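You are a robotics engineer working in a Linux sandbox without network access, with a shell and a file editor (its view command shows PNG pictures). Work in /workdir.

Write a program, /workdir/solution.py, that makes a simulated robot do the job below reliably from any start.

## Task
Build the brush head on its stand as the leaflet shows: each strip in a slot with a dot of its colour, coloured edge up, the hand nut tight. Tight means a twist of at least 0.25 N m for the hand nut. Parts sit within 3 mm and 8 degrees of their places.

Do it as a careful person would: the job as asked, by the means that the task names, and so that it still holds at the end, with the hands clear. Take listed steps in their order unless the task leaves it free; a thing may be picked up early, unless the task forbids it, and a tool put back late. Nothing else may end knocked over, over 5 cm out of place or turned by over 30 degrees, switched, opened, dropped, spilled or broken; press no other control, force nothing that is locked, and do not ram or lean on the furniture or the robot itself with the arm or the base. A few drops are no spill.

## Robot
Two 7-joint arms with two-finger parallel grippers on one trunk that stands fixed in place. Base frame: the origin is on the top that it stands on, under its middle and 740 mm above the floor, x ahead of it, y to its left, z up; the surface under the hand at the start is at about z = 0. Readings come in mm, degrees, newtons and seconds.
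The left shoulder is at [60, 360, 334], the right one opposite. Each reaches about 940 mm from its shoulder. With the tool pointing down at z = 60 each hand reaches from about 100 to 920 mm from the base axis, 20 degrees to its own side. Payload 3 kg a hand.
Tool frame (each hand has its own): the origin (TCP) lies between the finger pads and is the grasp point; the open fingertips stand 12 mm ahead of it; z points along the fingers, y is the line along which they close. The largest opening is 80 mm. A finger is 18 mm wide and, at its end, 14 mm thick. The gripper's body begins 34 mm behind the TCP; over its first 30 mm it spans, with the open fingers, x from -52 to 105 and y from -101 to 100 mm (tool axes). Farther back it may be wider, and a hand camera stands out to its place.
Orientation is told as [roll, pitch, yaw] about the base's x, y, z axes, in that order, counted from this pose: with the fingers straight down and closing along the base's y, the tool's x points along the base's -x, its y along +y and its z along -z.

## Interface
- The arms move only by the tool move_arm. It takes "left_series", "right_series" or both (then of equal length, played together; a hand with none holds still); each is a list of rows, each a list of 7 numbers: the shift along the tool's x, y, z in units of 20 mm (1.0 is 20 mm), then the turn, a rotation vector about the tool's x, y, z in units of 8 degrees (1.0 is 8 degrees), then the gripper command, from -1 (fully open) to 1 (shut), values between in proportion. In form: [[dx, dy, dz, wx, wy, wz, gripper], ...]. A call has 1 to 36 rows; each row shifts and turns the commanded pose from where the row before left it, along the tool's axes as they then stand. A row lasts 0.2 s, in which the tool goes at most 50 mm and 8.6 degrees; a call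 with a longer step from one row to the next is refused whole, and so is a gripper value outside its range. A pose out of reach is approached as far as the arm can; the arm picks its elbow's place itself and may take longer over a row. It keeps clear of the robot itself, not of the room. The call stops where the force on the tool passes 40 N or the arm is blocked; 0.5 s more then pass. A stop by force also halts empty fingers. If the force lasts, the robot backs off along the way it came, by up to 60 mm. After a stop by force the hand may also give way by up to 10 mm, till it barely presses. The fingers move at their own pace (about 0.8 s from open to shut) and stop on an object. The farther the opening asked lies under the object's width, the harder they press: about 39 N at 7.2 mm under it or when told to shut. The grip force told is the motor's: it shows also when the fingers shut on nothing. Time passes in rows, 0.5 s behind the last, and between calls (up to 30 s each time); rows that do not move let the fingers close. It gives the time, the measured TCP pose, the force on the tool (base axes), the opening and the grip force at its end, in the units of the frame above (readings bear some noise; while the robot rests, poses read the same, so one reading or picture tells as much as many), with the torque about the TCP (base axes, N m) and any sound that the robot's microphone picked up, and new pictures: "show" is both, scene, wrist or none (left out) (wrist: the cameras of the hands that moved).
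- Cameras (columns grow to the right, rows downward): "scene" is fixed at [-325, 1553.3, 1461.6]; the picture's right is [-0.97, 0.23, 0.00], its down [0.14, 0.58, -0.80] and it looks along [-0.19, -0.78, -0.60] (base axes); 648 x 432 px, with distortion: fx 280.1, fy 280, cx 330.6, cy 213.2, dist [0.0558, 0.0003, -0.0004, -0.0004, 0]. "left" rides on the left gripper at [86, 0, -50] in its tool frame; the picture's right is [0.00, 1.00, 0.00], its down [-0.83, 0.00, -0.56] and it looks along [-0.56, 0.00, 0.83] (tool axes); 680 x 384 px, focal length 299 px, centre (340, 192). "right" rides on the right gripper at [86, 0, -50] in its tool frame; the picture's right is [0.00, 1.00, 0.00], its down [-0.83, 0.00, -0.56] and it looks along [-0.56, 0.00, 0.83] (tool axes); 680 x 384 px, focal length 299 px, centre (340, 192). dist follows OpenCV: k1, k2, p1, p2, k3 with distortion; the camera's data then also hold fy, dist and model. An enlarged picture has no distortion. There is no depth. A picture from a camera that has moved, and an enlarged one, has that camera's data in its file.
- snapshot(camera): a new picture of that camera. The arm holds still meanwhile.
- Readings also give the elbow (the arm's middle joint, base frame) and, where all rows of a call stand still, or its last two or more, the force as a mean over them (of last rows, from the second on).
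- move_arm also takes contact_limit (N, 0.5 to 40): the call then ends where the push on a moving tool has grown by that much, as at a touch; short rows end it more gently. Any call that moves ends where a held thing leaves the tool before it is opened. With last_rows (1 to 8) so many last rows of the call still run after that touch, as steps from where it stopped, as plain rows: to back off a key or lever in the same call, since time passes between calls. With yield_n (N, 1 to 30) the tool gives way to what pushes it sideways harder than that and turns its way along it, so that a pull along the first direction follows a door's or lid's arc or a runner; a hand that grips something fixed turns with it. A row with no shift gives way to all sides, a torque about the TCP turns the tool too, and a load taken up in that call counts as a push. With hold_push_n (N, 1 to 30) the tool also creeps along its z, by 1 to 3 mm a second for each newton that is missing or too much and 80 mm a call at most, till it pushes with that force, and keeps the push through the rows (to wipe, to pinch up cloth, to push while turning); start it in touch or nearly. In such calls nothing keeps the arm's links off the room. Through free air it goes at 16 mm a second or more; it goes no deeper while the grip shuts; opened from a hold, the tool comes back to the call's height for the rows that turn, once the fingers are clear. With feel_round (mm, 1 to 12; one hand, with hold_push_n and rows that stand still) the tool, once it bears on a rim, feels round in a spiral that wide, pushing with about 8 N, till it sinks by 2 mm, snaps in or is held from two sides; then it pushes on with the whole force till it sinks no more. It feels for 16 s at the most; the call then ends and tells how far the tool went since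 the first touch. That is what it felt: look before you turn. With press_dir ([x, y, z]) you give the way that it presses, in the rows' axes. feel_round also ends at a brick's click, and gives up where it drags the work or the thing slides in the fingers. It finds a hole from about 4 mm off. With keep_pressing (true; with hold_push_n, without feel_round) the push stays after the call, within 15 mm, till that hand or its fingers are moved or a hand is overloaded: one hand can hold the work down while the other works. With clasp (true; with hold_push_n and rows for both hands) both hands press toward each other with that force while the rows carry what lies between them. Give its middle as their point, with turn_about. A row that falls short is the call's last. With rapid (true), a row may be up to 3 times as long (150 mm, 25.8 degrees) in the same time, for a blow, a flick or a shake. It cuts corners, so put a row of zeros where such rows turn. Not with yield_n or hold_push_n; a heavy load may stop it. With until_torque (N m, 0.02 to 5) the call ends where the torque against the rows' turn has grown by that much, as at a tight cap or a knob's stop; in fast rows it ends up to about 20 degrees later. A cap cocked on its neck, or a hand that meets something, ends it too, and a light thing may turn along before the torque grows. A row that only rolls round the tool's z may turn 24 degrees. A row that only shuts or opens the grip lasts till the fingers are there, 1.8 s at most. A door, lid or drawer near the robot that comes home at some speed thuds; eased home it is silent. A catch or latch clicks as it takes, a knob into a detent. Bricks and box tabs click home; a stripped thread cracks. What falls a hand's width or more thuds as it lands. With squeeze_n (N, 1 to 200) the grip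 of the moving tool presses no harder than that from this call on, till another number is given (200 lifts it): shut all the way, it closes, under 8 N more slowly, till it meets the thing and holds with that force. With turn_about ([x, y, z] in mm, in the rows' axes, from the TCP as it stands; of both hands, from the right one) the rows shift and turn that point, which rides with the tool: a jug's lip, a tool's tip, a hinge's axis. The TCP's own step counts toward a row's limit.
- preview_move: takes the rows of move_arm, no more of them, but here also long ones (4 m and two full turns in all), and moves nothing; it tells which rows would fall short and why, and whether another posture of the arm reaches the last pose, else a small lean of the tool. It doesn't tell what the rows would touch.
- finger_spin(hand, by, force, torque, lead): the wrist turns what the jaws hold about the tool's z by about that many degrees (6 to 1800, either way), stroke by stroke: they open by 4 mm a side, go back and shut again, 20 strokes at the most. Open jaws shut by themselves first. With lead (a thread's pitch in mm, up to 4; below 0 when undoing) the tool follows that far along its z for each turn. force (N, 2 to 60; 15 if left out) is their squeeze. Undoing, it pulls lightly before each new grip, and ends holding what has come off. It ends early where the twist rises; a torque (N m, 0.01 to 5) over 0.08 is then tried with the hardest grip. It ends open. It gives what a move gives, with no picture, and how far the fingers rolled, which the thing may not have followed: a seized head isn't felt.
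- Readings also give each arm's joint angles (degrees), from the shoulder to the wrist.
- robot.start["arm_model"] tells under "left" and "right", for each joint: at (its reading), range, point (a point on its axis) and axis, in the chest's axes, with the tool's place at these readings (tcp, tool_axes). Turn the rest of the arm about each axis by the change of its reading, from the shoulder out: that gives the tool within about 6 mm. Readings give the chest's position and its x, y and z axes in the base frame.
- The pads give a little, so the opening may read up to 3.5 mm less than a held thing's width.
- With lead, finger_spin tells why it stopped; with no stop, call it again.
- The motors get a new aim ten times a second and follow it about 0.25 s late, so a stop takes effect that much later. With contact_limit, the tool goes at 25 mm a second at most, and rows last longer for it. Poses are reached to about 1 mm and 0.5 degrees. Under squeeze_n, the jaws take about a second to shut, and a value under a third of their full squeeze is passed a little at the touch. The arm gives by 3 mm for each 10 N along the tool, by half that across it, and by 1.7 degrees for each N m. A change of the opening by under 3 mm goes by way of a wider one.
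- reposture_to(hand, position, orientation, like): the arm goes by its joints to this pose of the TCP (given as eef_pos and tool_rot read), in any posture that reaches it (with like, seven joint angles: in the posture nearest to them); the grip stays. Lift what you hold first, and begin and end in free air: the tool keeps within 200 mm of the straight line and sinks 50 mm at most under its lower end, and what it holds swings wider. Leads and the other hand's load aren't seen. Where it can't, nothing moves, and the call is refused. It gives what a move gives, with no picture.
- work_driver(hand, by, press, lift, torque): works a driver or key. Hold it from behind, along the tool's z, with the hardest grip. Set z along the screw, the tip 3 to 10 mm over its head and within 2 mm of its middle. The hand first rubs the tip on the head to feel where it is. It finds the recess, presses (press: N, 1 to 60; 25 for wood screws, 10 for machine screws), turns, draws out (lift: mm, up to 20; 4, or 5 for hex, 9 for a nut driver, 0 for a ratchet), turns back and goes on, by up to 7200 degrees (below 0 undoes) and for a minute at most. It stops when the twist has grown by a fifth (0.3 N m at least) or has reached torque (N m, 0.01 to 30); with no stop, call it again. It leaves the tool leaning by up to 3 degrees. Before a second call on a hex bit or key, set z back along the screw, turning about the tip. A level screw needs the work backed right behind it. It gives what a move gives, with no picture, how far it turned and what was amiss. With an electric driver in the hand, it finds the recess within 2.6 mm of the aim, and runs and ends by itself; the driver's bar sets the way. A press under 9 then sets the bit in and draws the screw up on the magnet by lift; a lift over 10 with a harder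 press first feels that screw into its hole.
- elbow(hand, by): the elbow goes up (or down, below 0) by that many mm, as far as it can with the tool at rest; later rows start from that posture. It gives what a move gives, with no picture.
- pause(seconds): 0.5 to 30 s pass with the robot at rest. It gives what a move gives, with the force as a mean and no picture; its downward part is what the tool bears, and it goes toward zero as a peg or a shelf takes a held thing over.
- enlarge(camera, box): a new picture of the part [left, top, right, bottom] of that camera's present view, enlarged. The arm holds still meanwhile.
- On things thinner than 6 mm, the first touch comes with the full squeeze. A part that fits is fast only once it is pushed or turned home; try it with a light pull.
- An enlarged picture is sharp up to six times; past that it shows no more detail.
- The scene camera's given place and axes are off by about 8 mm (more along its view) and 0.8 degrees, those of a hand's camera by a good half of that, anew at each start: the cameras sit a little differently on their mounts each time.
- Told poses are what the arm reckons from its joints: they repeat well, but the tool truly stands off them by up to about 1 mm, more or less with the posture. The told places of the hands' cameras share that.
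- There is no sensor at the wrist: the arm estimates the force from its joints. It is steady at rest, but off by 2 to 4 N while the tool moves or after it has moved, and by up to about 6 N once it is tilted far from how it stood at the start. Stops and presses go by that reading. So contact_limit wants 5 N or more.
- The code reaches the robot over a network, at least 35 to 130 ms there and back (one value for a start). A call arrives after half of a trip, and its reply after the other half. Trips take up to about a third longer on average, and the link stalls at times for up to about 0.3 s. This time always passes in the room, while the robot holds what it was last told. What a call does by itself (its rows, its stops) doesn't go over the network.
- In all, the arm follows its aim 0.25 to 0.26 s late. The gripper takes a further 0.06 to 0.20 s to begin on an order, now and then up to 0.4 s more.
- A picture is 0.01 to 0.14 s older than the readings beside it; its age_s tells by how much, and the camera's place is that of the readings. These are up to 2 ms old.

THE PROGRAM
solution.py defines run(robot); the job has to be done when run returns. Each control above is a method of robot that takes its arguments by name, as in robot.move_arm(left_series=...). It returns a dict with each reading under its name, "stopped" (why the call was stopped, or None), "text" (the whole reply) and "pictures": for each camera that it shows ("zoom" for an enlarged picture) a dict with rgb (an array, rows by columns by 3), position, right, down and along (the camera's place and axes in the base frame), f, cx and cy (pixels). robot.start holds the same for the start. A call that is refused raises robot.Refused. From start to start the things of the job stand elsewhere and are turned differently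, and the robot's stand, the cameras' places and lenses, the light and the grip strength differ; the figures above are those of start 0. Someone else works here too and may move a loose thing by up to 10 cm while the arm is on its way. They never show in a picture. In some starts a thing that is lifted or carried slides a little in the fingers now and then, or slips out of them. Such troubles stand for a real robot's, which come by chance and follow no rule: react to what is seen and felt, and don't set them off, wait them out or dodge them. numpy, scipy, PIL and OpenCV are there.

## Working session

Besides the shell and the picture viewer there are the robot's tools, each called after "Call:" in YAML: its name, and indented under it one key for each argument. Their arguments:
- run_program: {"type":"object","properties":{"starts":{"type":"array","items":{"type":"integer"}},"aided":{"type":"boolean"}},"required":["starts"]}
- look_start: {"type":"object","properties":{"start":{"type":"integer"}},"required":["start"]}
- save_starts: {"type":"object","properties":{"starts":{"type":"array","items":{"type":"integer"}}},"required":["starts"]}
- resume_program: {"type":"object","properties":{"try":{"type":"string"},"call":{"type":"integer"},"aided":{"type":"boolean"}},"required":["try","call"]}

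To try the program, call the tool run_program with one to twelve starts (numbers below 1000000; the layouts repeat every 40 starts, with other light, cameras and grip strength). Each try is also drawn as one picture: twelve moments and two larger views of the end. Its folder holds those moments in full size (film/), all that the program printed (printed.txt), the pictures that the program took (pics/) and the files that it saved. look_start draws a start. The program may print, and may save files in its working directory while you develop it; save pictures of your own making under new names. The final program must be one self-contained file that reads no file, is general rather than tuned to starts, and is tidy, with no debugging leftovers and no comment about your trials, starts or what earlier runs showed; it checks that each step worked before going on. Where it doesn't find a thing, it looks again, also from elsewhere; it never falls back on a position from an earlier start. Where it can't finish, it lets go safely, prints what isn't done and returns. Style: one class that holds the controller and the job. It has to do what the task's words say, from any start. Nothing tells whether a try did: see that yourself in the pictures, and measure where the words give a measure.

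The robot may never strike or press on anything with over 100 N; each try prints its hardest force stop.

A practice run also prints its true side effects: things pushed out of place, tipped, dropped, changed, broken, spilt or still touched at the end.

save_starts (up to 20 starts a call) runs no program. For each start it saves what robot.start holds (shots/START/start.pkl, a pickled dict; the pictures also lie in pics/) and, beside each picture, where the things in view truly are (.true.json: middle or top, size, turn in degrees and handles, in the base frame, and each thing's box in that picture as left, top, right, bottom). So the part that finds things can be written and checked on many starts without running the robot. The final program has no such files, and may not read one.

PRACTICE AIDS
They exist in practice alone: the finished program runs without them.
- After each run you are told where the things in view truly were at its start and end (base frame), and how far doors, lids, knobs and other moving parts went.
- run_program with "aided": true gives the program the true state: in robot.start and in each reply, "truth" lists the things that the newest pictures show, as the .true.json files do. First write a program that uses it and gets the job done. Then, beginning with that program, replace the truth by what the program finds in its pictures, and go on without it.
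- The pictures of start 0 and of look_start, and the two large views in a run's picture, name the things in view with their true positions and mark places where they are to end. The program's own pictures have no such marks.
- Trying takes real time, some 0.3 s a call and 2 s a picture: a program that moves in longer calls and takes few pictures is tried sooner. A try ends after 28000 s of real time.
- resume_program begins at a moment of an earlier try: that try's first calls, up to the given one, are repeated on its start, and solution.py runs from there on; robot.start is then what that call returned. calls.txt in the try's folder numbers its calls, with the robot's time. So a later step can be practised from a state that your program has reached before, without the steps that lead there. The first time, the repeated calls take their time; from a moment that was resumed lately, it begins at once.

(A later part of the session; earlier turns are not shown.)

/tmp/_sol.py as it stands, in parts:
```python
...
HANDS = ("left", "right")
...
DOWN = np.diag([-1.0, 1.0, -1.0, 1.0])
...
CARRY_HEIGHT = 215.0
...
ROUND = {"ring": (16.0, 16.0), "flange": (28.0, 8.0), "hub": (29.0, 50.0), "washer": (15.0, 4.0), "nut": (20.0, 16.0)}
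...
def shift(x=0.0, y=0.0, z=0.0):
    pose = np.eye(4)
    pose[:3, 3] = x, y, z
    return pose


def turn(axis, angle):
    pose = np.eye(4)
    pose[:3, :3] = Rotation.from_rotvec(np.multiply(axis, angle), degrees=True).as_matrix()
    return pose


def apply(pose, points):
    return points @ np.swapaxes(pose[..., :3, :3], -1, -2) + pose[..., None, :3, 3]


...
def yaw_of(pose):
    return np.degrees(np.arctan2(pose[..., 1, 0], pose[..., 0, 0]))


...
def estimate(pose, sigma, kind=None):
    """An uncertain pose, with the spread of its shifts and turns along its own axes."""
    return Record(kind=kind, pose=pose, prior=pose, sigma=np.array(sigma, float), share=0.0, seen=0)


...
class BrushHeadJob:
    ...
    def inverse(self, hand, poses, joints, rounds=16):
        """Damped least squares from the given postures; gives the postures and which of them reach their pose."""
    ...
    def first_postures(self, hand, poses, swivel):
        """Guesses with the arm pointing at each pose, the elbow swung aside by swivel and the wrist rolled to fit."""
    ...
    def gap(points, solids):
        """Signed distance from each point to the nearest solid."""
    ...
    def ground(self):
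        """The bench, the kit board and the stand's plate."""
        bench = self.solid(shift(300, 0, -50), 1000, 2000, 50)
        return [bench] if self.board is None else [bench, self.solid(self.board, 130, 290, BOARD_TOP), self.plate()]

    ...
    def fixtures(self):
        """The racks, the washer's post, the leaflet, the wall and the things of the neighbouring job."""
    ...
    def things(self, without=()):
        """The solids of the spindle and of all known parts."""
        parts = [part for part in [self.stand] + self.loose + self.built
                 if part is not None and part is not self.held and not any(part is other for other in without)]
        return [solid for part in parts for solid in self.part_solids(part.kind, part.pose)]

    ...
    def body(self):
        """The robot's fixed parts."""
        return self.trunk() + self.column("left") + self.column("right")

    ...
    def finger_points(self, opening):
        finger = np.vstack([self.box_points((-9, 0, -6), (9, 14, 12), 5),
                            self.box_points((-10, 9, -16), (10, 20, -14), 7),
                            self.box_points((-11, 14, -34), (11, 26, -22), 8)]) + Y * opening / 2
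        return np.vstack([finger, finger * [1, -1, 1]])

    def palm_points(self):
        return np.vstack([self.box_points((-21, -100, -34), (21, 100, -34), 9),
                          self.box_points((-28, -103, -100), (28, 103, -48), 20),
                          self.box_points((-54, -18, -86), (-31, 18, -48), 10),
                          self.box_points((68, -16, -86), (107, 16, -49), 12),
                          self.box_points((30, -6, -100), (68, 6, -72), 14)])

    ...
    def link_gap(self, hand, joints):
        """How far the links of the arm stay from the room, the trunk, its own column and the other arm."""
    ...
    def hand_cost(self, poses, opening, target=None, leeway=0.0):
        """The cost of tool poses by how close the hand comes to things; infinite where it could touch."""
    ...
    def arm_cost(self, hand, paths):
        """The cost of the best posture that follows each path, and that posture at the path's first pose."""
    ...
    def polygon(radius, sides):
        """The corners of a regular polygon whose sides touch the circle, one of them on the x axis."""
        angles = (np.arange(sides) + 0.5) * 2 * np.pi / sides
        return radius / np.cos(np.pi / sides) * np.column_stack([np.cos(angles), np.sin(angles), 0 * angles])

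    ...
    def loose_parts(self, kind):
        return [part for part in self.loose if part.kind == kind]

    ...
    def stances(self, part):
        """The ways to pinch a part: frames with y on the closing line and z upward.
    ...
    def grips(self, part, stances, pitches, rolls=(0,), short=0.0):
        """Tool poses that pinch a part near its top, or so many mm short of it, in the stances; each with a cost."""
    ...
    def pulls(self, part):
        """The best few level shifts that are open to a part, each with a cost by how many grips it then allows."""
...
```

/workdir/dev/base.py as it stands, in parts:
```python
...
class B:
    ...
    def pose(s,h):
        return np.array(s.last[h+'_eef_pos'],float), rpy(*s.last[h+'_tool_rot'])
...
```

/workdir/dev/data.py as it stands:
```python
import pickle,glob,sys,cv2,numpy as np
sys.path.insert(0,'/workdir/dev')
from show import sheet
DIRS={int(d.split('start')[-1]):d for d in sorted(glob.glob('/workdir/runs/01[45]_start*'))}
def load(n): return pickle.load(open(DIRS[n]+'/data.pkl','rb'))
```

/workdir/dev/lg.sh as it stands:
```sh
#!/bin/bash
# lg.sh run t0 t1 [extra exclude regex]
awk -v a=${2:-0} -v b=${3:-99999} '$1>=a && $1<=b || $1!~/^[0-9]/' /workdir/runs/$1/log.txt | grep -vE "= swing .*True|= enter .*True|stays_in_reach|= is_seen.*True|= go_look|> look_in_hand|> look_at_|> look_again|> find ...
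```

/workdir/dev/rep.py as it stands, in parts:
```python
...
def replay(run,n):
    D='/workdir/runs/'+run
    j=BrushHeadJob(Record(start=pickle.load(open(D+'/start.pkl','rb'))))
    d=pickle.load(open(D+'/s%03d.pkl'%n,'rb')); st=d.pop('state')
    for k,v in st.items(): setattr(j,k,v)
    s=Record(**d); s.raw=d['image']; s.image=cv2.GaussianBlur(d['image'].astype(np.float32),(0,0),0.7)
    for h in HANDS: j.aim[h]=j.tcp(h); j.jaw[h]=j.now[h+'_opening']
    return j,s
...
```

```bash
cd /workdir && cat dev/t_all.py dev/t_land.py dev/lib.py; grep -n "ring" runs/022_start11/log.txt | head -20 | cut -c1-200
```

```text
from t_land import *
import json
def stands():
    out={}
    for n in range(40):
        T=[]
        for f in glob.glob(f'/workdir/shots/{n}/pics/*.true.json'):
            d=json.load(open(f)); T+=d if isinstance(d,list) else d.get('things',d)
        c=lambda name:[t['centre'] for t in T if t['name']==name]
        if c('dressing stand'): S=c('dressing stand')[0][:2]
        elif c('thick washer'): S=np.add(c('thick washer')[0][:2],(115,-45))
        else:
            b=c('blue brush strip'); r=c('red brush strip'); x=min(p[0] for p in b+r)
            S=(x+47 if x in (318,268) else 365 if (x-318)%44==0 else 315, b[0][1]+160 if b else r[0][1]-160)
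        L=c('leaflet'); out[n]=(tuple(int(round(v)) for v in S), None if not L else tuple(int(round(v)) for v in np.subtract(L[0][:2],S)))
    return out
def synth(S,dx=135,dy=0):
    j,s=replay('020_start23',142); j.held=None; j.built=[]; j.setbacks=[]; j.parked={'left','right'}
    j.stand=estimate(shift(*S,12),np.ones(6),'stand'); j.board=shift(S[0]-25,S[1]); j.leaflet=shift(S[0]+dx,S[1]+dy)
    j.loose=[estimate(j.rack_pose(c,i),np.ones(6),c) for c in COLOURS for i in range(4)]
    j.builders=[h for h in HANDS if j.plan_mount(h,'ring',DOWN)]
    return j
if __name__=='__main__':
  if len(sys.argv)==1: print(stands())
  for a in sys.argv[1:]:
    S=tuple(map(int,a.split(','))); j=synth(S[:2],*S[2:]); print('==',S,j.builders)
    j.built=j.finished_head()[:3]
    for k in STEPS[3:11]:
        t=time.time(); p,a=j.choose(k); print(k,np.round(p.pose[:2,3]),w(a),'%.1fs'%(time.time()-t),end=' | ')
        if not a:
            j.forget(p); print(*chain(j,p),end=' | '); a=j.plan_fetch(p)
        if a: m=j.plan_mount(a[0].hand,k,j.settled(k,a[0].in_hand)); print(w(m),np.round(j.seats(k)[m[0].index][:2,3]-S[:2])); p.pose=j.seats(k)[m[0].index]
        else: print('FAIL'); p.pose=j.seats(k)[0]
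        j.forget(p); j.built.append(p)
from rep import *
def w(ways): return '%s c%.0f lean%.0f yaw%.0f'%(ways[0].hand[0],ways[0].cost,180-tilt_of(ways[0].path[-1]),yaw_of(ways[0].path[-1]@DOWN)) if ways else 'NONE'
def chain(j,p,verbose=True,most=5):
    """offline rehearsal of the regrips"""
    out=[]; j.loose.append(p); j.setbacks=[]; j.held=None; res='LOOP'
    for k in range(most):
        t=time.time(); a=j.plan_fetch(p)
        if a: out.append('FETCH '+w(a)); res='ok%d'%k; break
        b=j.plan_shift(p); t1=time.time()-t
        if not b:
            d=j.plan_drag(p) if hasattr(j,'plan_drag') else []
            if d: pull=d[0].path[3][:3,3]-d[0].path[2][:3,3]; p.pose=shift(*pull)@p.pose; out.append("drag %s %s (%.0fs)"%(w(d),np.round(pull),time.time()-t)); continue
            out.append('NOSHIFT %.0fs'%t1); res='STUCK'; break
        p.hand=b[0].hand; p.in_hand=j.settled(p.kind,b[0].in_hand); j.held=p; t=time.time()
        s=j.choose_set_down(p); j.held=None; j.setbacks.append((s.hand,s.path[-1]))
        p.pose=s.rest; out.append('%s (%.0fs) -> %s up%s lean%.0f (%.0fs)'%(w(b),t1,np.round(s.rest[:3,3]).astype(int),np.round(s.rest[2,:3]).astype(int),180-tilt_of(s.path[-1]),time.time()-t))
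    j.loose=[o for o in j.loose if o is not p]
    return res,out
if __name__=='__main__':
    j,s=replay('020_start23',142); j.loose=[p for p in j.loose if p.kind!='blue']
    for yaw in (-30,60,150):
      for roll in (90,-90):
        p=estimate(shift(340,150,16.7)@turn(Z,yaw)@turn(X,roll),np.ones(6),'blue'); print(yaw,roll,*chain(j,p),flush=True)
import glob,sys,pickle,time
sys.path.insert(0,'/workdir/dev')
from data import *
_src='\n'.join(open(f).read() for f in sorted(glob.glob('/workdir/src/*.py')))
open('/tmp/_sol.py','w').write(_src)
exec(compile(_src,'/tmp/_sol.py','exec'))
np.set_printoptions(precision=2,suppress=True,linewidth=170)
KIND={'end flange':'flange','hand nut':'nut','slotted hub':'hub','spacer ring':'ring','thick washer':'washer','red brush strip':'red','blue brush strip':'blue','dressing stand':'stand'}
def job(d):
    j=BrushHeadJob(Record(start=d['start']))
    shots=[];last=None
    for s in d['shots']:
        r=Record(**s); r.raw=s['image']; r.image=cv2.GaussianBlur(s['image'].astype(np.float32),(0,0),0.7)
        r.wobble=last.wobble if last is not None and np.allclose(last.told,r.told,atol=0.02) else estimate(np.eye(4),WOBBLE)
        shots.append(r); last=r
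    return j,shots
def true(d,kind): return [t for t in d['truth'] if KIND.get(t['name'])==kind]
def overlay(j,shot,parts,k=2,gain=1.0,all=False):
    im=cv2.resize(np.clip(shot.image*gain,0,255).astype(np.uint8),None,fx=k,fy=k,interpolation=cv2.INTER_CUBIC)
    for p in parts:
        rows=j.facing(shot,p.kind,p.pose) if all else j.visible(shot,p)
        if not len(rows): continue
        px,n,sc=j.trace(shot,p.pose,rows); px=(px+0.5)*k-0.5; t=n[:,::-1]*[1,-1]*max(1,0.4*sc*k)
        for a,b in zip(px-t,px+t): cv2.line(im,tuple(np.round(a*16).astype(int)),tuple(np.round(b*16).astype(int)),(0,255,0),1,cv2.LINE_AA,4)
    return im
def vec(p): return np.array([*p[:3,3],*Rotation.from_matrix(p[:3,:3]).as_rotvec(degrees=True)])
55:  64.4   49   = plan_mount left ring [0. 0. 0.] -> (<way left c6 [365.2 194.5 127.3] lean0 yaw-120>,<way left c6 [365.2 194.5 127.3] lean0 yaw60>)  (0.1s)
56:  64.4   49   = plan_mount right ring [0. 0. 0.] -> (<way right c4 [365.2 194.5 127.3] lean0 yaw-120>,<way right c4 [365.2 194.5 127.3] lean0 yaw60>)  (0.1s)
130:  89.0   63   > examine ring [188. -12.  14.] 0
134:  92.8   66    fit [20] <ring [188.4 -12.4   8.4] t1 y1 s0.97/64> d [-0.5 -0.6  0.5 -5.2  6.   1.2] err [-0.6 -1.4  0.4] t0
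135:  92.8   66    fit [20] <ring [189.8 -11.9  13.3] t12 y-179 s0.90/73> d [ 0.1 -0.4  1.3 -4.1 -3.3  1.3] err [ 0.8 -0.9  5.3] t0
136:  92.8   66    fit [20] <ring [187.6 -12.9   9.5] t7 y1 s0.94/64> d [ 0.6  0.7 -2.4  2.9 -2.8  0.6] err [-1.4 -1.9  1.5] t0
137:  92.8   66    fit [20] <ring [188.8 -12.    9.8] t5 y-62 s0.98/64> d [ 1.7  0.5 -1.6  5.  -7.7 -1.4] err [-0.2 -1.   1.8] t0
138:  92.8   66    fit [20] <ring [187.8 -12.8   9.7] t6 y116 s0.98/64> d [ 1.7 -0.  -2.2 -0.2 -8.6 -2.5] err [-1.2 -1.8  1.7] t0
139:  92.8   66    fit [20] <ring [187.9 -12.6   9.1] t4 y-120 s0.94/64> d [  1.8  -0.5  -2.5  -2.9 -12.4   0. ] err [-1.1 -1.6  1.1] t0
140:  92.8   66    fit [20] <ring [187.7 -12.7   9.1] t6 y60 s0.96/64> d [ 1.1 -0.3 -2.7 -2.4 -4.6  0.3] err [-1.3 -1.7  1.1] t0
141:  92.8   66    fit [20] <ring [190.  -12.3  13.5] t12 y174 s0.84/73> d [  2.1  -0.5  -1.   -0.6 -11.8  -6.4] err [ 1.  -1.3  5.5] t0
142:  92.8   66    fit [20] <ring [188.4 -12.5   8.1] t0 y-65 s0.98/64> d [-0.   0.1  0.1  0.   0.  -3.2] err [-0.6 -1.5  0.1] t0
143:  92.8   66    = is_seen <shot 20> <ring [188.4 -12.5   8.1] t0 y-65 s0.98/64> -> True  (0.0s)
144:  92.8   66   < examine -> <ring [188.4 -12.5   8.1] t0 y-65 s0.98/64>  (0.4s)
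145:  92.8   66   > examine ring [160. 420.  14.] 0
149:  97.6   69    fit [21] <ring [158.4 421.6   8.6] t2 y5 s0.99/85> d [-0.1  0.2  0.8  1.4  4.6  5. ] err [ 0.4 -0.4  0.6] t0
150:  97.6   69    fit [21] <ring [158.3 421.6   8.5] t2 y179 s1.00/86> d [ 2.3  0.8 -2.8 -1.2 -7.6 -1.5] err [ 0.3 -0.4  0.5] t0
151:  97.6   69    fit [21] <ring [158.4 421.7   9. ] t2 y-126 s0.99/85> d [ 2.4 -0.3 -2.3  0.7 -6.9 -6.4] err [ 0.4 -0.3  1. ] t0
152:  97.6   69    fit [21] <ring [158.5 421.8   9.4] t2 y7 s0.98/85> d [  0.9  -0.5  -2.3   0.6 -10.3   6.8] err [ 0.5 -0.2  1.4] t0
153:  97.6   69    fit [21] <ring [158.3 421.6   8.3] t2 y59 s0.97/85> d [  0.6   0.3  -3.6  -0.4 -10.7  -1.1] err [ 0.3 -0.4  0.3] t0
```

```bash
cd /workdir/dev && cat > t_r11.py <<'E'
from t_land import *
j,s=replay('022_start11',24)
p=min(j.loose_parts('ring'),key=lambda p:-p.pose[1,3]) if len(j.loose_parts('ring'))>1 else None
if p is None:
    p=estimate(shift(158.2,421.5,8),np.ones(6),'ring'); j.loose.append(p)
print([ (q.kind,np.round(q.pose[:3,3])) for q in j.loose if q.kind in ROUND])
for short in (0,6,11):
  for pitch in (0,15,27,38,46,52,-15,-27,-38,-46):
    g=j.grips(p,j.stances(p),[pitch],(0,8,-8),short)
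    if not g: continue
    T=np.array([t for t,_ in g]); hc=j.hand_cost(T,45,p); ok=np.isfinite(hc)
    out=[]
    for hand in HANDS:
        if ok.any():
            P=T[ok]
            jn=j.first_postures(hand,P,0); 
            c,_=j.arm_cost(hand,P[:,None]); 
            c2,_=j.arm_cost(hand,np.stack([P@shift(z=-75),P],1))
            r=np.zeros(len(P),bool); lg=np.full(len(P),-99.)
            for sw in (0,30,-30,60,-60):
                q,re=j.inverse(hand,P,j.first_postures(hand,P,sw),30); r|=re; lg=np.maximum(lg,np.where(re,j.link_gap(hand,q),-99))
            out.append((hand,int(r.sum()),round(lg.max(),1),int(np.isfinite(c).sum()),int(np.isfinite(c2).sum())))
    print(short,pitch,len(g),ok.sum(),sorted(set(np.round(yaw_of(T[ok]@DOWN)).astype(int)//15*15)),out)
E
python3 t_r11.py
```

```text
[('washer', array([250., 240.,  22.])), ('hub', array([369., 472.,  37.])), ('flange', array([224., 175.,  16.])), ('flange', array([263., 426.,  16.])), ('nut', array([371., -36.,  20.])), ('ring', array([188., -12.,   8.])), ('ring', array([158., 422.,   8.]))]
0 0 216 0 [] []
0 15 216 0 [] []
0 27 216 0 [] []
0 38 216 0 [] []
0 46 216 0 [] []
0 52 216 0 [] []
0 -15 216 0 [] []
0 -27 216 0 [] []
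0 -38 216 0 [] []
0 -46 216 0 [] []
6 0 216 0 [] []
6 15 216 0 [] []
6 27 216 0 [] []
6 38 216 0 [] []
6 46 216 0 [] []
6 52 216 0 [] []
6 -15 216 0 [] []
6 -27 216 0 [] []
6 -38 216 0 [] []
6 -46 216 0 [] []
11 0 216 0 [] []
11 15 216 0 [] []
11 27 216 0 [] []
11 38 216 0 [] []
11 46 216 0 [] []
11 52 216 0 [] []
11 -15 216 0 [] []
11 -27 216 0 [] []
11 -38 216 0 [] []
11 -46 216 0 [] []
```

```bash
cd /workdir/dev && cat > t_r11.py <<'E'
from t_land import *
j,s=replay('022_start11',24)
p=min(j.loose_parts('ring'),key=lambda p:-p.pose[1,3])
def margins(j,T,opening,target):
    f=apply(T,j.finger_points(opening)); pa=apply(T,j.palm_points())
    return np.stack([j.gap(f,j.ground()).min(1),j.gap(f,j.fixtures()+j.things([target])).min(1),j.gap(pa,j.fixtures()+j.things()+j.ground()).min(1),j.gap(f,j.body()).min(1),j.gap(pa,j.body()).min(1)],1)
print(j.arm['left'].shoulder, j.board[:3,3])
for short in (0,6):
  for pitch in (0,15,27,38,46,-15,-27,-38):
    g=j.grips(p,j.stances(p),[pitch],(0,8,-8),short)
    T=np.array([t for t,_ in g]); m=margins(j,T,45,p); sc=(m-[1.2,1.5,2,0,0]).min(1); i=sc.argmax()
    print(short,pitch,np.round(m[i],1),np.round(T[i][:3,3]),np.round(T[i][:3,2],2))
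E
python3 t_r11.py; ls /workdir/dev; cat /workdir/runs/021*/printed.txt | head -60
```

```text
[ 60.1 360.  334.1] [340.23 194.5    0.  ]
0 0 [  8.1  72.5  38.  154.1  63.6] [188. -12.  20.] [ 0.  0. -1.]
0 15 [  8.1  73.7  35.9 146.4  91.7] [188. -12.  22.] [-0.25 -0.04 -0.97]
0 27 [  8.1  73.6  29.1 144.7 109.9] [188. -12.  23.] [-0.45 -0.08 -0.89]
0 38 [  8.1  73.3  15.7 143.7 128.4] [188. -12.  23.] [-0.61 -0.11 -0.79]
0 46 [  8.1  79.1  17.4 133.1  64.2] [188. -12.  23.] [ 0.72 -0.06 -0.69]
0 -15 [  8.1  70.4  12.3 152.1 130.8] [188. -12.  22.] [-0.26  0.02 -0.97]
0 -27 [  6.5  78.6  18.  140.2  31.2] [188. -12.  23.] [ 0.45 -0.04 -0.89]
0 -38 [ -3.9  75.3  -4.2 110.7  54.6] [188. -12.  23.] [ 0.11 -0.61 -0.79]
6 0 [  8.1  72.5  38.  154.1  63.6] [188. -12.  20.] [ 0.  0. -1.]
6 15 [  8.1  74.9  37.3 132.7  91.6] [182. -14.  22.] [ 0.25  0.04 -0.97]
6 27 [  8.1  75.8  35.6 126.6  77.3] [182. -14.  23.] [ 0.45  0.08 -0.89]
6 38 [  8.1  76.3  27.7 122.   63.3] [182. -14.  23.] [ 0.61  0.11 -0.79]
6 46 [  8.1  76.5  17.4 119.4  57.2] [182. -14.  23.] [ 0.71  0.12 -0.69]
6 -15 [  8.1  74.9  37.3 132.7  40.8] [182. -14.  22.] [ 0.25  0.04 -0.97]
6 -27 [  8.1  75.8  18.  126.6  26.7] [182. -14.  23.] [ 0.45  0.08 -0.89]
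6 -38 [ -3.9  76.3  -4.2 110.   54.6] [187.  -7.  23.] [ 0.11 -0.61 -0.79]
base.py
build.sh
collect.py
data.py
ed.py
fails.sh
hook.py
ins.py
kin.py
lg.sh
lib.py
mont.py
rep.py
show.py
t_all.py
t_base.py
t_base2.py
t_bias.py
t_cal.py
t_cal2.py
t_cal3.py
t_col.py
t_fing.py
t_flat.py
t_inh.py
t_ko.py
t_land.py
t_lost.py
t_lost2.py
t_m.py
t_map.py
t_near.py
t_near2.py
t_own.py
t_plan.py
t_plan2.py
t_r11.py
t_rec.py
t_res.py
t_res2.py
t_rs.py
t_rs2.py
t_seed.py
t_seed2.py
t_self.py
t_strip.py
t_tip.py
t_v.py
x_drop.py
x_probe.py
x_probe2.py
x_probe3.py
right hand would fall short: row 22, 23, 24, 25, 26, 27, 28, 29, 30, 31, 32, 33, 34, 35, 36 (row 22: the arm would meet the robot's body; short by 6.0 mm and 0.0 degrees; no clear posture reaches the last pose from here) ['stopped', 'right hand would fall short', 'truth', 'pictures']
right hand would fall short: row 19, 20, 21, 22, 23, 24, 25, 26, 27, 28, 29, 30, 31, 32, 33, 34, 35, 36 (row 19: the arm would meet the robot's body; short by 5.0 mm and 0.0 degrees; no clear posture reaches the last pose from here) ['stopped', 'right hand would fall short', 'truth', 'pictures']
right hand would fall short: row 13, 14, 15, 16, 17, 18, 19, 20, 21, 22, 23, 24, 25, 26, 27, 28, 29, 30, 31, 32, 33, 34, 35, 36 (row 13: the arm would meet the robot's body; short by 3.0 mm and 0.0 degrees; no clear posture reaches the last pose from here) ['stopped', 'right hand would fall short', 'truth', 'pictures']
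364
right hand would fall short: row 16, 17, 18, 19, 20, 21, 22, 23, 24, 25, 26, 27, 28, 29, 30, 31, 32, 33, 34, 35, 36 (row 16: the arm would meet the robot's body; short by 4.0 mm and 0.0 degrees; no clear posture reaches the last pose from here) ['stopped', 'right hand would fall short', 'truth', 'pictures']
right hand would fall short: row 12, 13, 14, 15, 16, 17, 18, 19, 20, 21, 22, 23, 24, 25, 26, 27, 28, 29, 30, 31, 32, 33, 34, 35, 36 (row 12: the arm would meet the robot's body; short by 3.0 mm and 0.0 degrees; no clear posture reaches the last pose from here) ['stopped', 'right hand would fall short', 'truth', 'pictures']
right hand would fall short: row 1, 2, 15, 16, 17, 18, 19, 20, 21, 22, 23, 24, 25, 26, 27, 28, 29, 30, 31, 32, 33, 34, 35, 36 (row 1: the arm is stretched; short by 10.0 mm and 2.0 degrees; no clear posture reaches the last pose from here) ['stopped', 'right hand would fall short', 'truth', 'pictures']
364
```

```bash
cd /workdir/dev && sed -i "s/^p=min.*/p=estimate(shift(158.2,421.5,8),np.ones(6),'ring'); j.loose.append(p)/" t_r11.py && python3 t_r11.py; cat x_probe3.py
```

```text
[ 60.1 360.  334.1] [340.23 194.5    0.  ]
0 0 [  3.   69.4  35.9 -12.8 -34. ] [158. 422.  20.] [-0.   -0.14 -0.99]
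0 15 [  0.2  26.3  12.6 -16.6 -25.3] [158. 422.  19.] [-0.2  -0.21 -0.96]
0 27 [ -2.4  52.8  13.2 -19.1 -20.5] [158. 422.  17.] [-0.47 -0.02 -0.88]
0 38 [ -1.9  22.4  -0.4 -17.3 -18.3] [158. 422.  17.] [-0.29 -0.55 -0.78]
0 46 [ -1.4  52.9  -2.8 -11.4 -15.1] [158. 422.  17.] [-0.71 -0.14 -0.69]
0 -15 [  3.2  69.3  19.  -10.7 -19.8] [158. 422.  22.] [-0.26 -0.14 -0.96]
0 -27 [ -2.4  46.    0.1   2.4 -11.7] [158. 422.  17.] [-0.32 -0.35 -0.88]
0 -38 [ 8.  33.8 -4.3 -3.1 -1.3] [158. 422.  23.] [-0.44 -0.44 -0.79]
6 0 [  3.   69.4  35.9 -12.8 -34. ] [158. 422.  20.] [-0.   -0.14 -0.99]
6 15 [ -2.8  52.3  21.4 -13.5 -24.9] [164. 420.  16.] [-0.28 -0.07 -0.96]
6 27 [ -2.4  47.2  12.4 -14.1 -18.2] [164. 420.  17.] [-0.47 -0.02 -0.88]
6 38 [ -1.9  42.4  -0.8 -14.2 -12.8] [164. 420.  17.] [-0.62  0.02 -0.78]
6 46 [ -1.4  47.9  -3.3  -5.6 -10.5] [164. 422.  17.] [-0.71 -0.14 -0.69]
6 -15 [ -2.8  46.3  23.8  10.4 -19.3] [163. 424.  16.] [-0.15 -0.25 -0.96]
6 -27 [-2.4 40.6  0.1  8.2 -5.7] [163. 424.  17.] [-0.32 -0.35 -0.88]
6 -38 [ 8.  29.4 -4.3  2.9  4.6] [162. 426.  23.] [-0.44 -0.44 -0.79]
import re
def run(robot):
    j=BrushHeadJob(robot)
    seed=int(abs(robot.start['left_eef_pos'][0])*10); rng=np.random.default_rng(seed)
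    for h in HANDS: j.rise(h,350)
    B=np.array([60,360,0.]); out=[]; shown=0
    for hand in ('right','left'):
        j.reposture(j.other(hand),PARKED); j.set_jaws(hand,45)
        for rep in range(9):
            bear=rng.uniform(-75,50); u=np.array([np.cos(np.radians(bear)),np.sin(np.radians(bear)),0])
            yaw0=rng.choice([0,180]); lean0=30
            R=turn(Z,bear)@turn(Y,lean0)@turn(Z,yaw0)@DOWN
            top=shift(*(B+250*u+260*Z))@R
            cost,q=j.arm_cost(hand,top[None,None])
            if not np.isfinite(cost[0]) or not j.reposture(hand,q[0],top): continue
            for k in range(28):
                lean=rng.uniform(25,56) if yaw0==0 else rng.uniform(5,35)
                R=turn(Z,bear+rng.normal()*15)@turn(Y,lean)@turn(X,rng.normal()*3)@turn(Z,yaw0+rng.normal()*15)@DOWN
                z=rng.uniform(13,30)
                poses=[shift(*(B+250*u+120*Z))@R,shift(*(B+215*u+z*Z))@R]+[shift(*(B+r*u+z*Z))@R for r in range(190,88,-3)]
                o=robot.preview_move(**{hand+'_series':j.rows(hand,poses)}); t=o['text']
                if shown<3: print(t[:600],[k for k in o if k!='text']); shown+=1
                out.append(dict(hand=hand,poses=np.array(poses),text=t,q=j.joints(hand),top=top,qo=j.joints(j.other(hand))))
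        j.reposture(hand,PARKED)
    _pk.dump((robot.start,out),open('probe.pkl','wb')); print(len(out))
```

```bash
cd /workdir/dev && cat > t_r11.py <<'E'
from t_land import *
j,s=replay('022_start11',24)
p=estimate(shift(158.2,421.5,8),np.ones(6),'ring'); j.loose.append(p)
print([(np.round(a),round(c,1)) for a,c in j.pulls(p)])
spots = j.polygon((ROUND[p.kind][0] + 9) / 2, 8) + np.sign(p.pose[2, 2]) * ROUND[p.kind][1] / 2 * Z
for pitch in (0,12,-12,20,-20,26,-26,32,-32,40,48):
    tools=[]
    for spot,yaw,side in product(spots,range(0,360,15),(47,-47)):
        tool = turn(Z, yaw) @ turn(Y, pitch) @ DOWN
        tools.append(shift(*apply(p.pose, spot[None])[0] - tool[:3, :3] @ [-9 * np.sign(pitch), side, 12]) @ tool)
    T=np.array(tools); ok=np.isfinite(j.hand_cost(T,80,p)); out=[]
    for hand in HANDS:
        if ok.any():
            P=T[ok]; c,_=j.arm_cost(hand,P[:,None]); up=np.array([shift(z=CARRY_HEIGHT-t[2,3])@t for t in P]); c2,_=j.arm_cost(hand,np.stack([up,P],1))
            r=np.zeros(len(P),bool); lg=np.full(len(P),-99.)
            for sw in (0,30,-30,60,-60):
                q,re=j.inverse(hand,P,j.first_postures(hand,P,sw),30); r|=re; lg=np.maximum(lg,np.where(re,j.link_gap(hand,q),-99))
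            out.append((hand,int(r.sum()),round(lg.max(),1),int(np.isfinite(c).sum()),int(np.isfinite(c2).sum())))
    print(pitch,ok.sum(),out)
E
python3 t_r11.py; grep -E "plan_shift|> pick" ../runs/022_start35/log.txt | head -4 | cut -c1-200
```

```text
[(array([13., 48.,  0.]), np.float64(-23.5)), (array([ 0., 50.,  0.]), np.float64(-21.1)), (array([-13.,  48.,   0.]), np.float64(-17.9)), (array([25., 43.,  0.]), np.float64(-16.6)), (array([35., 35.,  0.]), np.float64(-15.1)), (array([11., 19.,  0.]), np.float64(-15.0)), (array([  -0., -200.,    0.]), np.float64(-14.5)), (array([16., 16.,  0.]), np.float64(-10.0))]
0 0 []
12 0 []
-12 0 []
20 0 []
-20 5 [('left', 0, np.float64(-99.0), 0, 0), ('right', 0, np.float64(-99.0), 0, 0)]
26 1 [('left', 0, np.float64(-99.0), 0, 0), ('right', 0, np.float64(-99.0), 0, 0)]
-26 13 [('left', 0, np.float64(-99.0), 0, 0), ('right', 0, np.float64(-99.0), 0, 0)]
32 4 [('left', 0, np.float64(-99.0), 0, 0), ('right', 0, np.float64(-99.0), 0, 0)]
-32 18 [('left', 0, np.float64(-99.0), 0, 0), ('right', 0, np.float64(-99.0), 0, 0)]
40 12 [('left', 12, np.float64(67.8), 12, 8), ('right', 0, np.float64(-99.0), 0, 0)]
48 24 [('left', 24, np.float64(80.7), 24, 24), ('right', 0, np.float64(-99.0), 0, 0)]
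  91.8   64    = plan_shift <ring [170.4 340.3   8.1] t0 y67 s0.89/80> -> (<way right c37 [188.2 337.8  19.8] lean27 yaw172>,<way right c42 [188.2 337.8  19.8] lean27 yaw172>)  (10.1s)
  91.8   64    > pick <ring [170.4 340.3   8.1] t0 y67 s0.89/80> <way right c37 [188.2 337.8  19.8] lean27 yaw172>
 500.0  357   > pick <ring [158.6  72.5   8.1] t0 y-63 s0.97/88> <way right c4 [158.6  72.5  14.1] lean0 yaw-93>
 544.2  390   > pick <flange [ 356.8 -181.8   16. ] t0 y0 s1.00/64> <way left c4 [ 356.8 -181.8   25.6] lean0 yaw-60>
```

```bash
cd /workdir && ls runs/022_start10 | grep -v pkl; grep -n "INJECT\|> do_step\|< do_step" runs/022_start10/log.txt | tail -6; W=200 dev/lg.sh 022_start10 900 1130 "plan_mount|swing|= holds|= enter" | head -80
```

```text
calls.txt
film
film.png
log.txt
pics
printed.txt
solution.py
889: 636.2  489  < do_step -> None  (17.0s)
890: 636.2  489  > do_step blue
971: 688.2  538  < do_step -> None  (2.8s)
972: 688.2  538  > do_step blue
1039: 726.7  576  < do_step -> None  (1.4s)
1040: 726.7  576  > do_step blue
 913.7 665 = is_seen <shot 126> <blue [327.4 6.4 89.5] t18 y45 s0.60/32> -> False
 913.7 665 < look_again -> False
 913.7 665 < pick -> False
 913.7 665 < shift_part -> None
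 913.7 665 > search blue 1 [330.8 6 36.1]
 918.9 671 < examine -> None
 923.3 674 = is_seen <shot 129> <blue [68 -6 24.8] t180 y0 s0.00/54> -> False
 923.3 674 < examine -> None
 927.1 677 = is_seen <shot 130> <blue [319.5 4.6 143.2] t28 y-135 s0.52/84> -> False
 927.1 677 < examine -> None
 930.6 680 = is_seen <shot 131> <blue [395.8 80.2 67 ] t21 y42 s0.72/25> -> False
 930.6 680 < examine -> None
 939.2 686 = is_seen <shot 133> <blue [366 406 24.8] t180 y0 s0.00/54> -> False
 939.2 686 < examine -> None
 943.9 689 < examine -> <blue [298.3 -33.9 30.9] t172 y-71 s0.70/101>
 943.9 689 < search -> True
 943.9 689 = plan_fetch <blue [298.3 -33.9 30.9] t172 y-71 s0.70/101> -> ()
 943.9 689 > shift_part <blue [298.3 -33.9 30.9] t172 y-71 s0.70/101>
 943.9 689 = plan_shift <blue [298.3 -33.9 30.9] t172 y-71 s0.70/101> -> [24: <way left c79 [305.2 -45.3 50.9] lean52 yaw-81>]
 943.9 689 > pick <blue [298.3 -33.9 30.9] t172 y-71 s0.70/101> <way left c79 [305.2 -45.3 50.9] lean52 yaw-81>
 962.9 695 < look_again -> True
 962.9 695 < pick -> False
 962.9 695 < shift_part -> None
 962.9 695 = plan_fetch <blue [301.5 -31 33.6] t154 y-71 s0.70/101> -> ()
 962.9 695 > shift_part <blue [301.5 -31 33.6] t154 y-71 s0.70/101>
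 962.9 695 = plan_shift <blue [301.5 -31 33.6] t154 y-71 s0.70/101> -> [24: <way left c83 [318.4 -45.9 56.3] lean51 yaw-95>]
 962.9 695 > pick <blue [301.5 -31 33.6] t154 y-71 s0.70/101> <way left c83 [318.4 -45.9 56.3] lean51 yaw-95>
 980.0 703 = is_seen <shot 136> <blue [328.6 -28.5 27.5] t54 y-61 s0.54/100> -> False
 980.0 703 < look_again -> False
 980.0 703 < pick -> False
 980.0 703 < shift_part -> None
 980.0 703 > search blue 1 [301.5 -31 33.6]
 985.2 709 = is_seen <shot 138> <blue [302.8 -31.6 31.7] t158 y-75 s0.61/100> -> False
 985.2 709 < examine -> None
 985.2 710 = is_seen <shot 139> <blue [316.9 -2.4 154.1] t27 y-135 s0.53/84> -> False
 985.2 710 < examine -> None
 990.6 713 = is_seen <shot 140> <blue [64 -6 24.8] t180 y0 s0.00/54> -> False
 990.6 713 < examine -> None
 998.4 717 = is_seen <shot 141> <blue [467.9 -274.4 24.7] t180 y-2 s0.08/54> -> False
 998.4 717 < examine -> None
1009.8 724 = is_seen <shot 143> <blue [430 398 24.8] t180 y0 s0.00/54> -> False
1009.8 724 < examine -> None
1009.8 725 = is_seen <shot 144> <blue [387.2 396 24.8] t180 y0 s0.00/54> -> False
1009.8 725 < examine -> None
1014.9 728 = is_seen <shot 145> <blue [318 396 24.8] t180 y0 s0.00/54> -> False
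1014.9 728 < examine -> None
1019.8 731 < examine -> <blue [298.1 -33.8 31.1] t172 y-71 s0.67/101>
1019.8 731 < search -> True
1019.8 731 = plan_fetch <blue [298.1 -33.8 31.1] t172 y-71 s0.67/101> -> ()
1019.8 731 > shift_part <blue [298.1 -33.8 31.1] t172 y-71 s0.67/101>
1019.8 731 = plan_shift <blue [298.1 -33.8 31.1] t172 y-71 s0.67/101> -> [24: <way left c79 [304.9 -45.2 51.1] lean52 yaw-81>]
1019.8 731 > pick <blue [298.1 -33.8 31.1] t172 y-71 s0.67/101> <way left c79 [304.9 -45.2 51.1] lean52 yaw-81>
1037.3 737 < look_again -> True
1037.3 737 < pick -> False
1037.3 737 < shift_part -> None
1037.3 737 = plan_fetch <blue [301.6 -31.2 33.4] t154 y-71 s0.67/101> -> ()
1037.3 737 > shift_part <blue [301.6 -31.2 33.4] t154 y-71 s0.67/101>
1037.3 737 = plan_shift <blue [301.6 -31.2 33.4] t154 y-71 s0.67/101> -> [24: <way left c83 [318.6 -46.1 56.2] lean51 yaw-95>]
1037.3 737 > pick <blue [301.6 -31.2 33.4] t154 y-71 s0.67/101> <way left c83 [318.6 -46.1 56.2] lean51 yaw-95>
1055.6 745 = is_seen <shot 148> <blue [328.3 -28.5 27.4] t54 y-60 s0.55/100> -> False
1055.6 745 < look_again -> False
1055.6 745 < pick -> False
1055.6 745 < shift_part -> None
1055.6 745 > search blue 1 [301.6 -31.2 33.4]
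1060.9 751 < examine -> <blue [302.3 -31.6 30.7] t154 y-67 s0.71/101>
1060.9 751 < search -> True
1060.9 751 = plan_fetch <blue [302.3 -31.6 30.7] t154 y-67 s0.71/101> -> ()
1060.9 751 > shift_part <blue [302.3 -31.6 30.7] t154 y-67 s0.71/101>
1060.9 751 = plan_shift <blue [302.3 -31.6 30.7] t154 y-67 s0.71/101> -> [23: <way left c87 [321.1 -43.1 56.1] lean53 yaw-93>]
1060.9 751 > pick <blue [302.3 -31.6 30.7] t154 y-67 s0.71/101> <way left c87 [321.1 -43.1 56.1] lean53 yaw-93>
1078.0 757 = is_seen <shot 151> <blue [297.1 -32.8 27.6] t30 y-73 s0.59/53> -> False
1078.0 757 < look_again -> False
1078.0 757 < pick -> False
1078.0 757 < shift_part -> None
1078.0 757 > search blue 1 [302.3 -31.6 30.7]
1083.3 763 < examine -> <blue [302.1 -31.7 27.9] t154 y-71 s0.90/101>
1083.3 763 < search -> True
1083.3 763 = plan_fetch <blue [302.1 -31.7 27.9] t154 y-71 s0.90/101> -> ()
1083.3 763 > shift_part <blue [302.1 -31.7 27.9] t154 y-71 s0.90/101>
1083.3 763 = plan_shift <blue [302.1 -31.7 27.9] t154 y-71 s0.90/101> -> [22: <way left c87 [319.8 -43.6 53.9] lean52 yaw-96>]
```

```bash
cd /workdir/dev && python3 rep.py 022_start10 134 135 136 138 149 151
```

```text
(no output)
```

View /workdir/pics/m1.png

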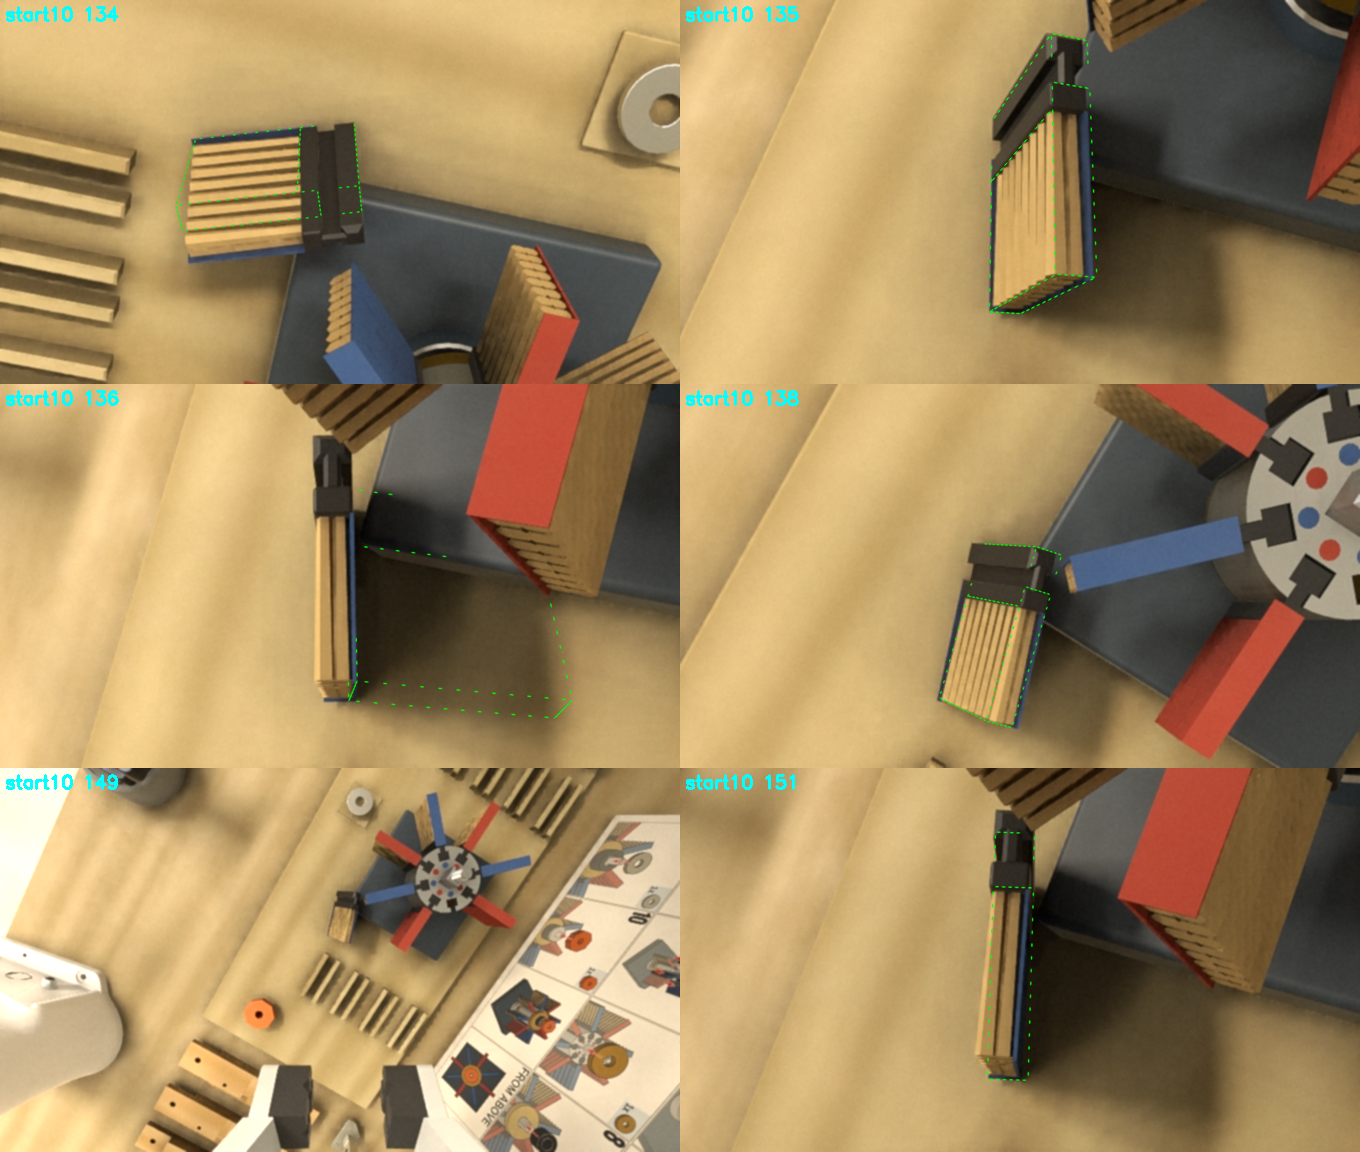

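```bash
cd /workdir && for n in 8 38 35; do echo == $n; W=170 dev/lg.sh 022_start$n 0 9999 "plan_mount|swing|= holds|= enter|is_seen|examine -> None|shift_part|plan_fetch|< search|= move|< drag" | awk '/> do_step/{buf=""} {buf=buf"\n"$0} END{print buf}' | grep -E "examine ->|> pick|look_again|< pick|> drag|INJ|DROP|set_down|  ! " | head -34; done
```

```text
== 8
 433.4 312 > drag <red [267.2 176.5 11.8] t86 y-17 s0.89/65> <way right c-25 [91.5 116.9 28.5] lean0 yaw120>
 639.0 431 < examine -> <red [328.9 134.8 20.9] t91 y-180 s0.62/48>
 671.9 444 < examine -> <red [401.2 133 41.4] t79 y178 s0.62/75>
 671.9 444 > pick <red [401.2 133 41.4] t79 y178 s0.62/75> <way left c89 [412.5 130.2 56.4] lean32 yaw-173>
 690.6 450 < look_again -> False
 690.6 450 < pick -> False
 742.4 482 < examine -> <red [224.3 172.9 14.8] t107 y179 s0.68/85>
 742.4 483 < examine -> <washer [247.5 133.7 22 ] t0 y-123 s0.93/69>
 742.4 483 > pick <red [224.3 172.9 14.8] t107 y179 s0.68/85> <way right c110 [225.3 176 25.1] lean3 yaw-91>
 765.3 490 < look_again -> False
 765.3 490 < pick -> False
 777.1 497 < examine -> <red [225.3 172.7 12.3] t79 y-179 s0.64/83>
 777.1 498 < examine -> <washer [247.6 133.8 22 ] t0 y56 s1.00/64>
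 777.1 498 > pick <red [225.3 172.7 12.3] t79 y-179 s0.64/83> <way right c107 [223.8 170.7 22.8] lean9 yaw90>
 797.6 505 < look_again -> True
 797.6 505 < pick -> False
 797.6 505 > pick <red [218.7 170 24.5] t90 y-0 s0.64/83> <way right c101 [217 170 30.5] lean16 yaw90>
 825.5 513 < look_again -> True
 825.5 513 < pick -> False
 825.5 513 > pick <red [218.9 171.8 15.4] t79 y1 s0.64/83> <way right c41 [216.5 174 26.8] lean29 yaw96>
 835.5 521 < look_again -> False
 835.5 521 < pick -> False
 845.4 528 < examine -> <red [224.7 172.9 16.4] t90 y180 s0.66/65>
 845.4 529 < examine -> <washer [247.3 133.8 22 ] t0 y0 s1.00/64>
 845.4 529 > pick <red [224.7 172.9 16.4] t90 y180 s0.66/65> <way right c96 [224.7 172.9 25.3] lean0 yaw90>
 872.9 536 < look_again -> True
 872.9 536 < pick -> False
 872.9 536 > pick <red [217.8 173.1 13.1] t83 y2 s0.66/65> <way right c102 [216.6 174.3 23.8] lean10 yaw-87>
 893.1 544 < look_again -> False
 893.1 544 < pick -> False
 904.8 551 < examine -> <red [224.2 172.9 16.5] t90 y179 s0.62/65>
 904.8 552 < examine -> <washer [247.4 133.7 22 ] t0 y0 s1.00/64>
 904.8 552 > pick <red [224.2 172.9 16.5] t90 y179 s0.62/65> <way right c96 [224.2 172.9 25.4] lean0 yaw89>
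 930.6 559 < look_again -> True
== 38
 813.9 609 > pick <red [450.8 274.7 53.9] t145 y-90 s0.77/84> <way left c68 [450.4 261.2 69.8] lean3 yaw-90>
 830.0 615 < look_again -> True
 830.0 615 < pick -> False
 830.0 615 > pick <red [450.4 288.8 22.9] t172 y89 s0.77/84> <way left c84 [450.7 287.7 43.7] lean30 yaw-90>
 846.1 623 < look_again -> True
 846.1 623 < pick -> False
 846.1 623 > pick <red [450.3 305.6 41.2] t90 y-92 s0.77/84> <way left c32 [450.3 305.6 68.2] lean38 yaw-92>
 856.4 631 < look_again -> True
 864.9 638 < pick -> True
 864.9 639 > set_down
 864.9 639 = choose_set_down <red [451.1 306.1 41.3] t90 y70 s0.77/84> -> <way left c23 [265.6 -167.7 38 ] lean52 yaw-60>
 874.4 644 < set_down -> None
 901.6 663 < examine -> <red [293.9 -267.7 14.1] t93 y132 s0.82/76>
 901.6 663 > drag <red [293.9 -267.7 14.1] t93 y132 s0.82/76> <way left c-20 [151.6 -92.6 33.8] lean0 yaw-165>
 942.1 680 < examine -> <red [203.5 -195.5 9.3] t62 y130 s0.89/101>
 942.1 680 > pick <red [203.5 -195.5 9.3] t62 y130 s0.89/101> <way left c51 [209.3 -190.7 26.9] lean12 yaw-140>
 956.5 687 < look_again -> False
 956.5 687 < pick -> False
 966.1 694 < examine -> <red [203.9 -195.7 10 ] t61 y130 s0.88/101>
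 966.1 694 > pick <red [203.9 -195.7 10 ] t61 y130 s0.88/101> <way left c48 [209.3 -190.7 27.7] lean12 yaw-140>
 980.8 701 < look_again -> False
 980.8 701 < pick -> False
 990.0 708 < examine -> <red [203.9 -195.9 6.7] t62 y130 s0.85/101>
 990.0 708 > pick <red [203.9 -195.9 6.7] t62 y130 s0.85/101> <way left c52 [211.6 -189.2 25.7] lean13 yaw-140>
1004.5 715 < look_again -> False
1004.5 715 < pick -> False
1014.3 722 < examine -> <red [205.6 -194.4 9.5] t53 y130 s0.70/101>
1014.3 722 > pick <red [205.6 -194.4 9.5] t53 y130 s0.70/101> <way left c50 [206.6 -192.8 25.4] lean14 yaw-141>
1027.2 729 < look_again -> False
1027.2 729 < pick -> False
1036.9 736 < examine -> <red [203.8 -195.8 7.4] t62 y130 s0.86/101>
1036.9 736 > pick <red [203.8 -195.8 7.4] t62 y130 s0.86/101> <way left c50 [211.4 -189.1 26.4] lean13 yaw-140>
1051.9 743 < look_again -> True
1051.9 743 < pick -> False
== 35
1098.6 757 > pick <red [274.9 230.2 14.8] t98 y-83 s0.94/76> <way right c105 [291.1 231.8 28.1] lean7 yaw7>
1114.6 764 < look_again -> True
1114.6 764 < pick -> False
1114.6 764 > pick <red [276 229.4 16.7] t90 y-83 s0.94/76> <way right c106 [290.9 231.2 27.5] lean15 yaw-173>
1132.8 772 < look_again -> False
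1132.8 772 < pick -> False
1142.6 779 < examine -> <red [275.7 230.8 12.7] t95 y-83 s0.88/65>
1146.7 782 < examine -> <nut [249.2 288.4 20.5] t0 y2 s0.92/64>
1146.7 782 > drag <red [275.7 230.8 12.7] t95 y-83 s0.88/65> <way right c-26 [120.9 126.9 29.3] lean0 yaw135>
1189.8 796 < examine -> <red [257.4 219.5 14.4] t90 y-87 s0.92/65>
1189.8 796 > pick <red [257.4 219.5 14.4] t90 y-87 s0.92/65> <way right c109 [256.6 233.1 26.9] lean8 yaw93>
1209.7 805 < look_again -> True
1209.7 805 < pick -> False
1209.7 805 > drag <red [257.2 220.3 11.1] t90 y-87 s0.92/65> <way right c-29 [95.2 126.4 27.8] lean0 yaw120>
1245.7 820 < examine -> <red [241.8 208.2 13.7] t92 y-90 s0.98/65>
1245.7 820 > drag <red [241.8 208.2 13.7] t92 y-90 s0.98/65> <way right c-31 [109.5 75.4 30.3] lean0 yaw135>
1286.0 833 < examine -> <red [211.4 194.3 12 ] t99 y-79 s0.95/76>
1286.0 833 > pick <red [211.4 194.3 12 ] t99 y-79 s0.95/76> <way right c103 [209.8 193.4 22.7] lean21 yaw104>
1302.1 840 < look_again -> False
1302.1 840 < pick -> False
1311.4 847 < examine -> <red [211.7 195.6 13.4] t87 y-80 s0.93/65>
1311.4 847 > pick <red [211.7 195.6 13.4] t87 y-80 s0.93/65> <way right c116 [212.6 193.9 24.1] lean8 yaw101>
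1329.2 854 < look_again -> True
1338.7 861 < pick -> True
1338.7 862 > set_down
1338.7 862 = choose_set_down <red [212.2 196 11.2] t91 y-80 s0.93/65> -> <way right c87 [256.8 216.6 30.3] lean10 yaw180>
1378.4 873 < set_down -> None
1383.8 877 < examine -> <red [256.5 215.6 14 ] t88 y-1 s0.94/65>
1383.8 877 > pick <red [256.5 215.6 14 ] t88 y-1 s0.94/65> <way right c108 [240.5 216.1 27.6] lean6 yaw-0>
1396.6 883 < look_again -> True
1396.6 883 < pick -> False
1396.6 883 > drag <red [259.8 214.9 13.4] t90 y-0 s0.94/65> <way right c-31 [138.6 83.1 30.1] lean0 yaw0>
1429.2 898 < examine -> <red [243.5 209.5 14.1] t87 y-0 s0.98/65>
1429.2 898 > pick <red [243.5 209.5 14.1] t87 y-0 s0.98/65> <way right c109 [228.1 210.1 28.4] lean4 yaw-179>
```

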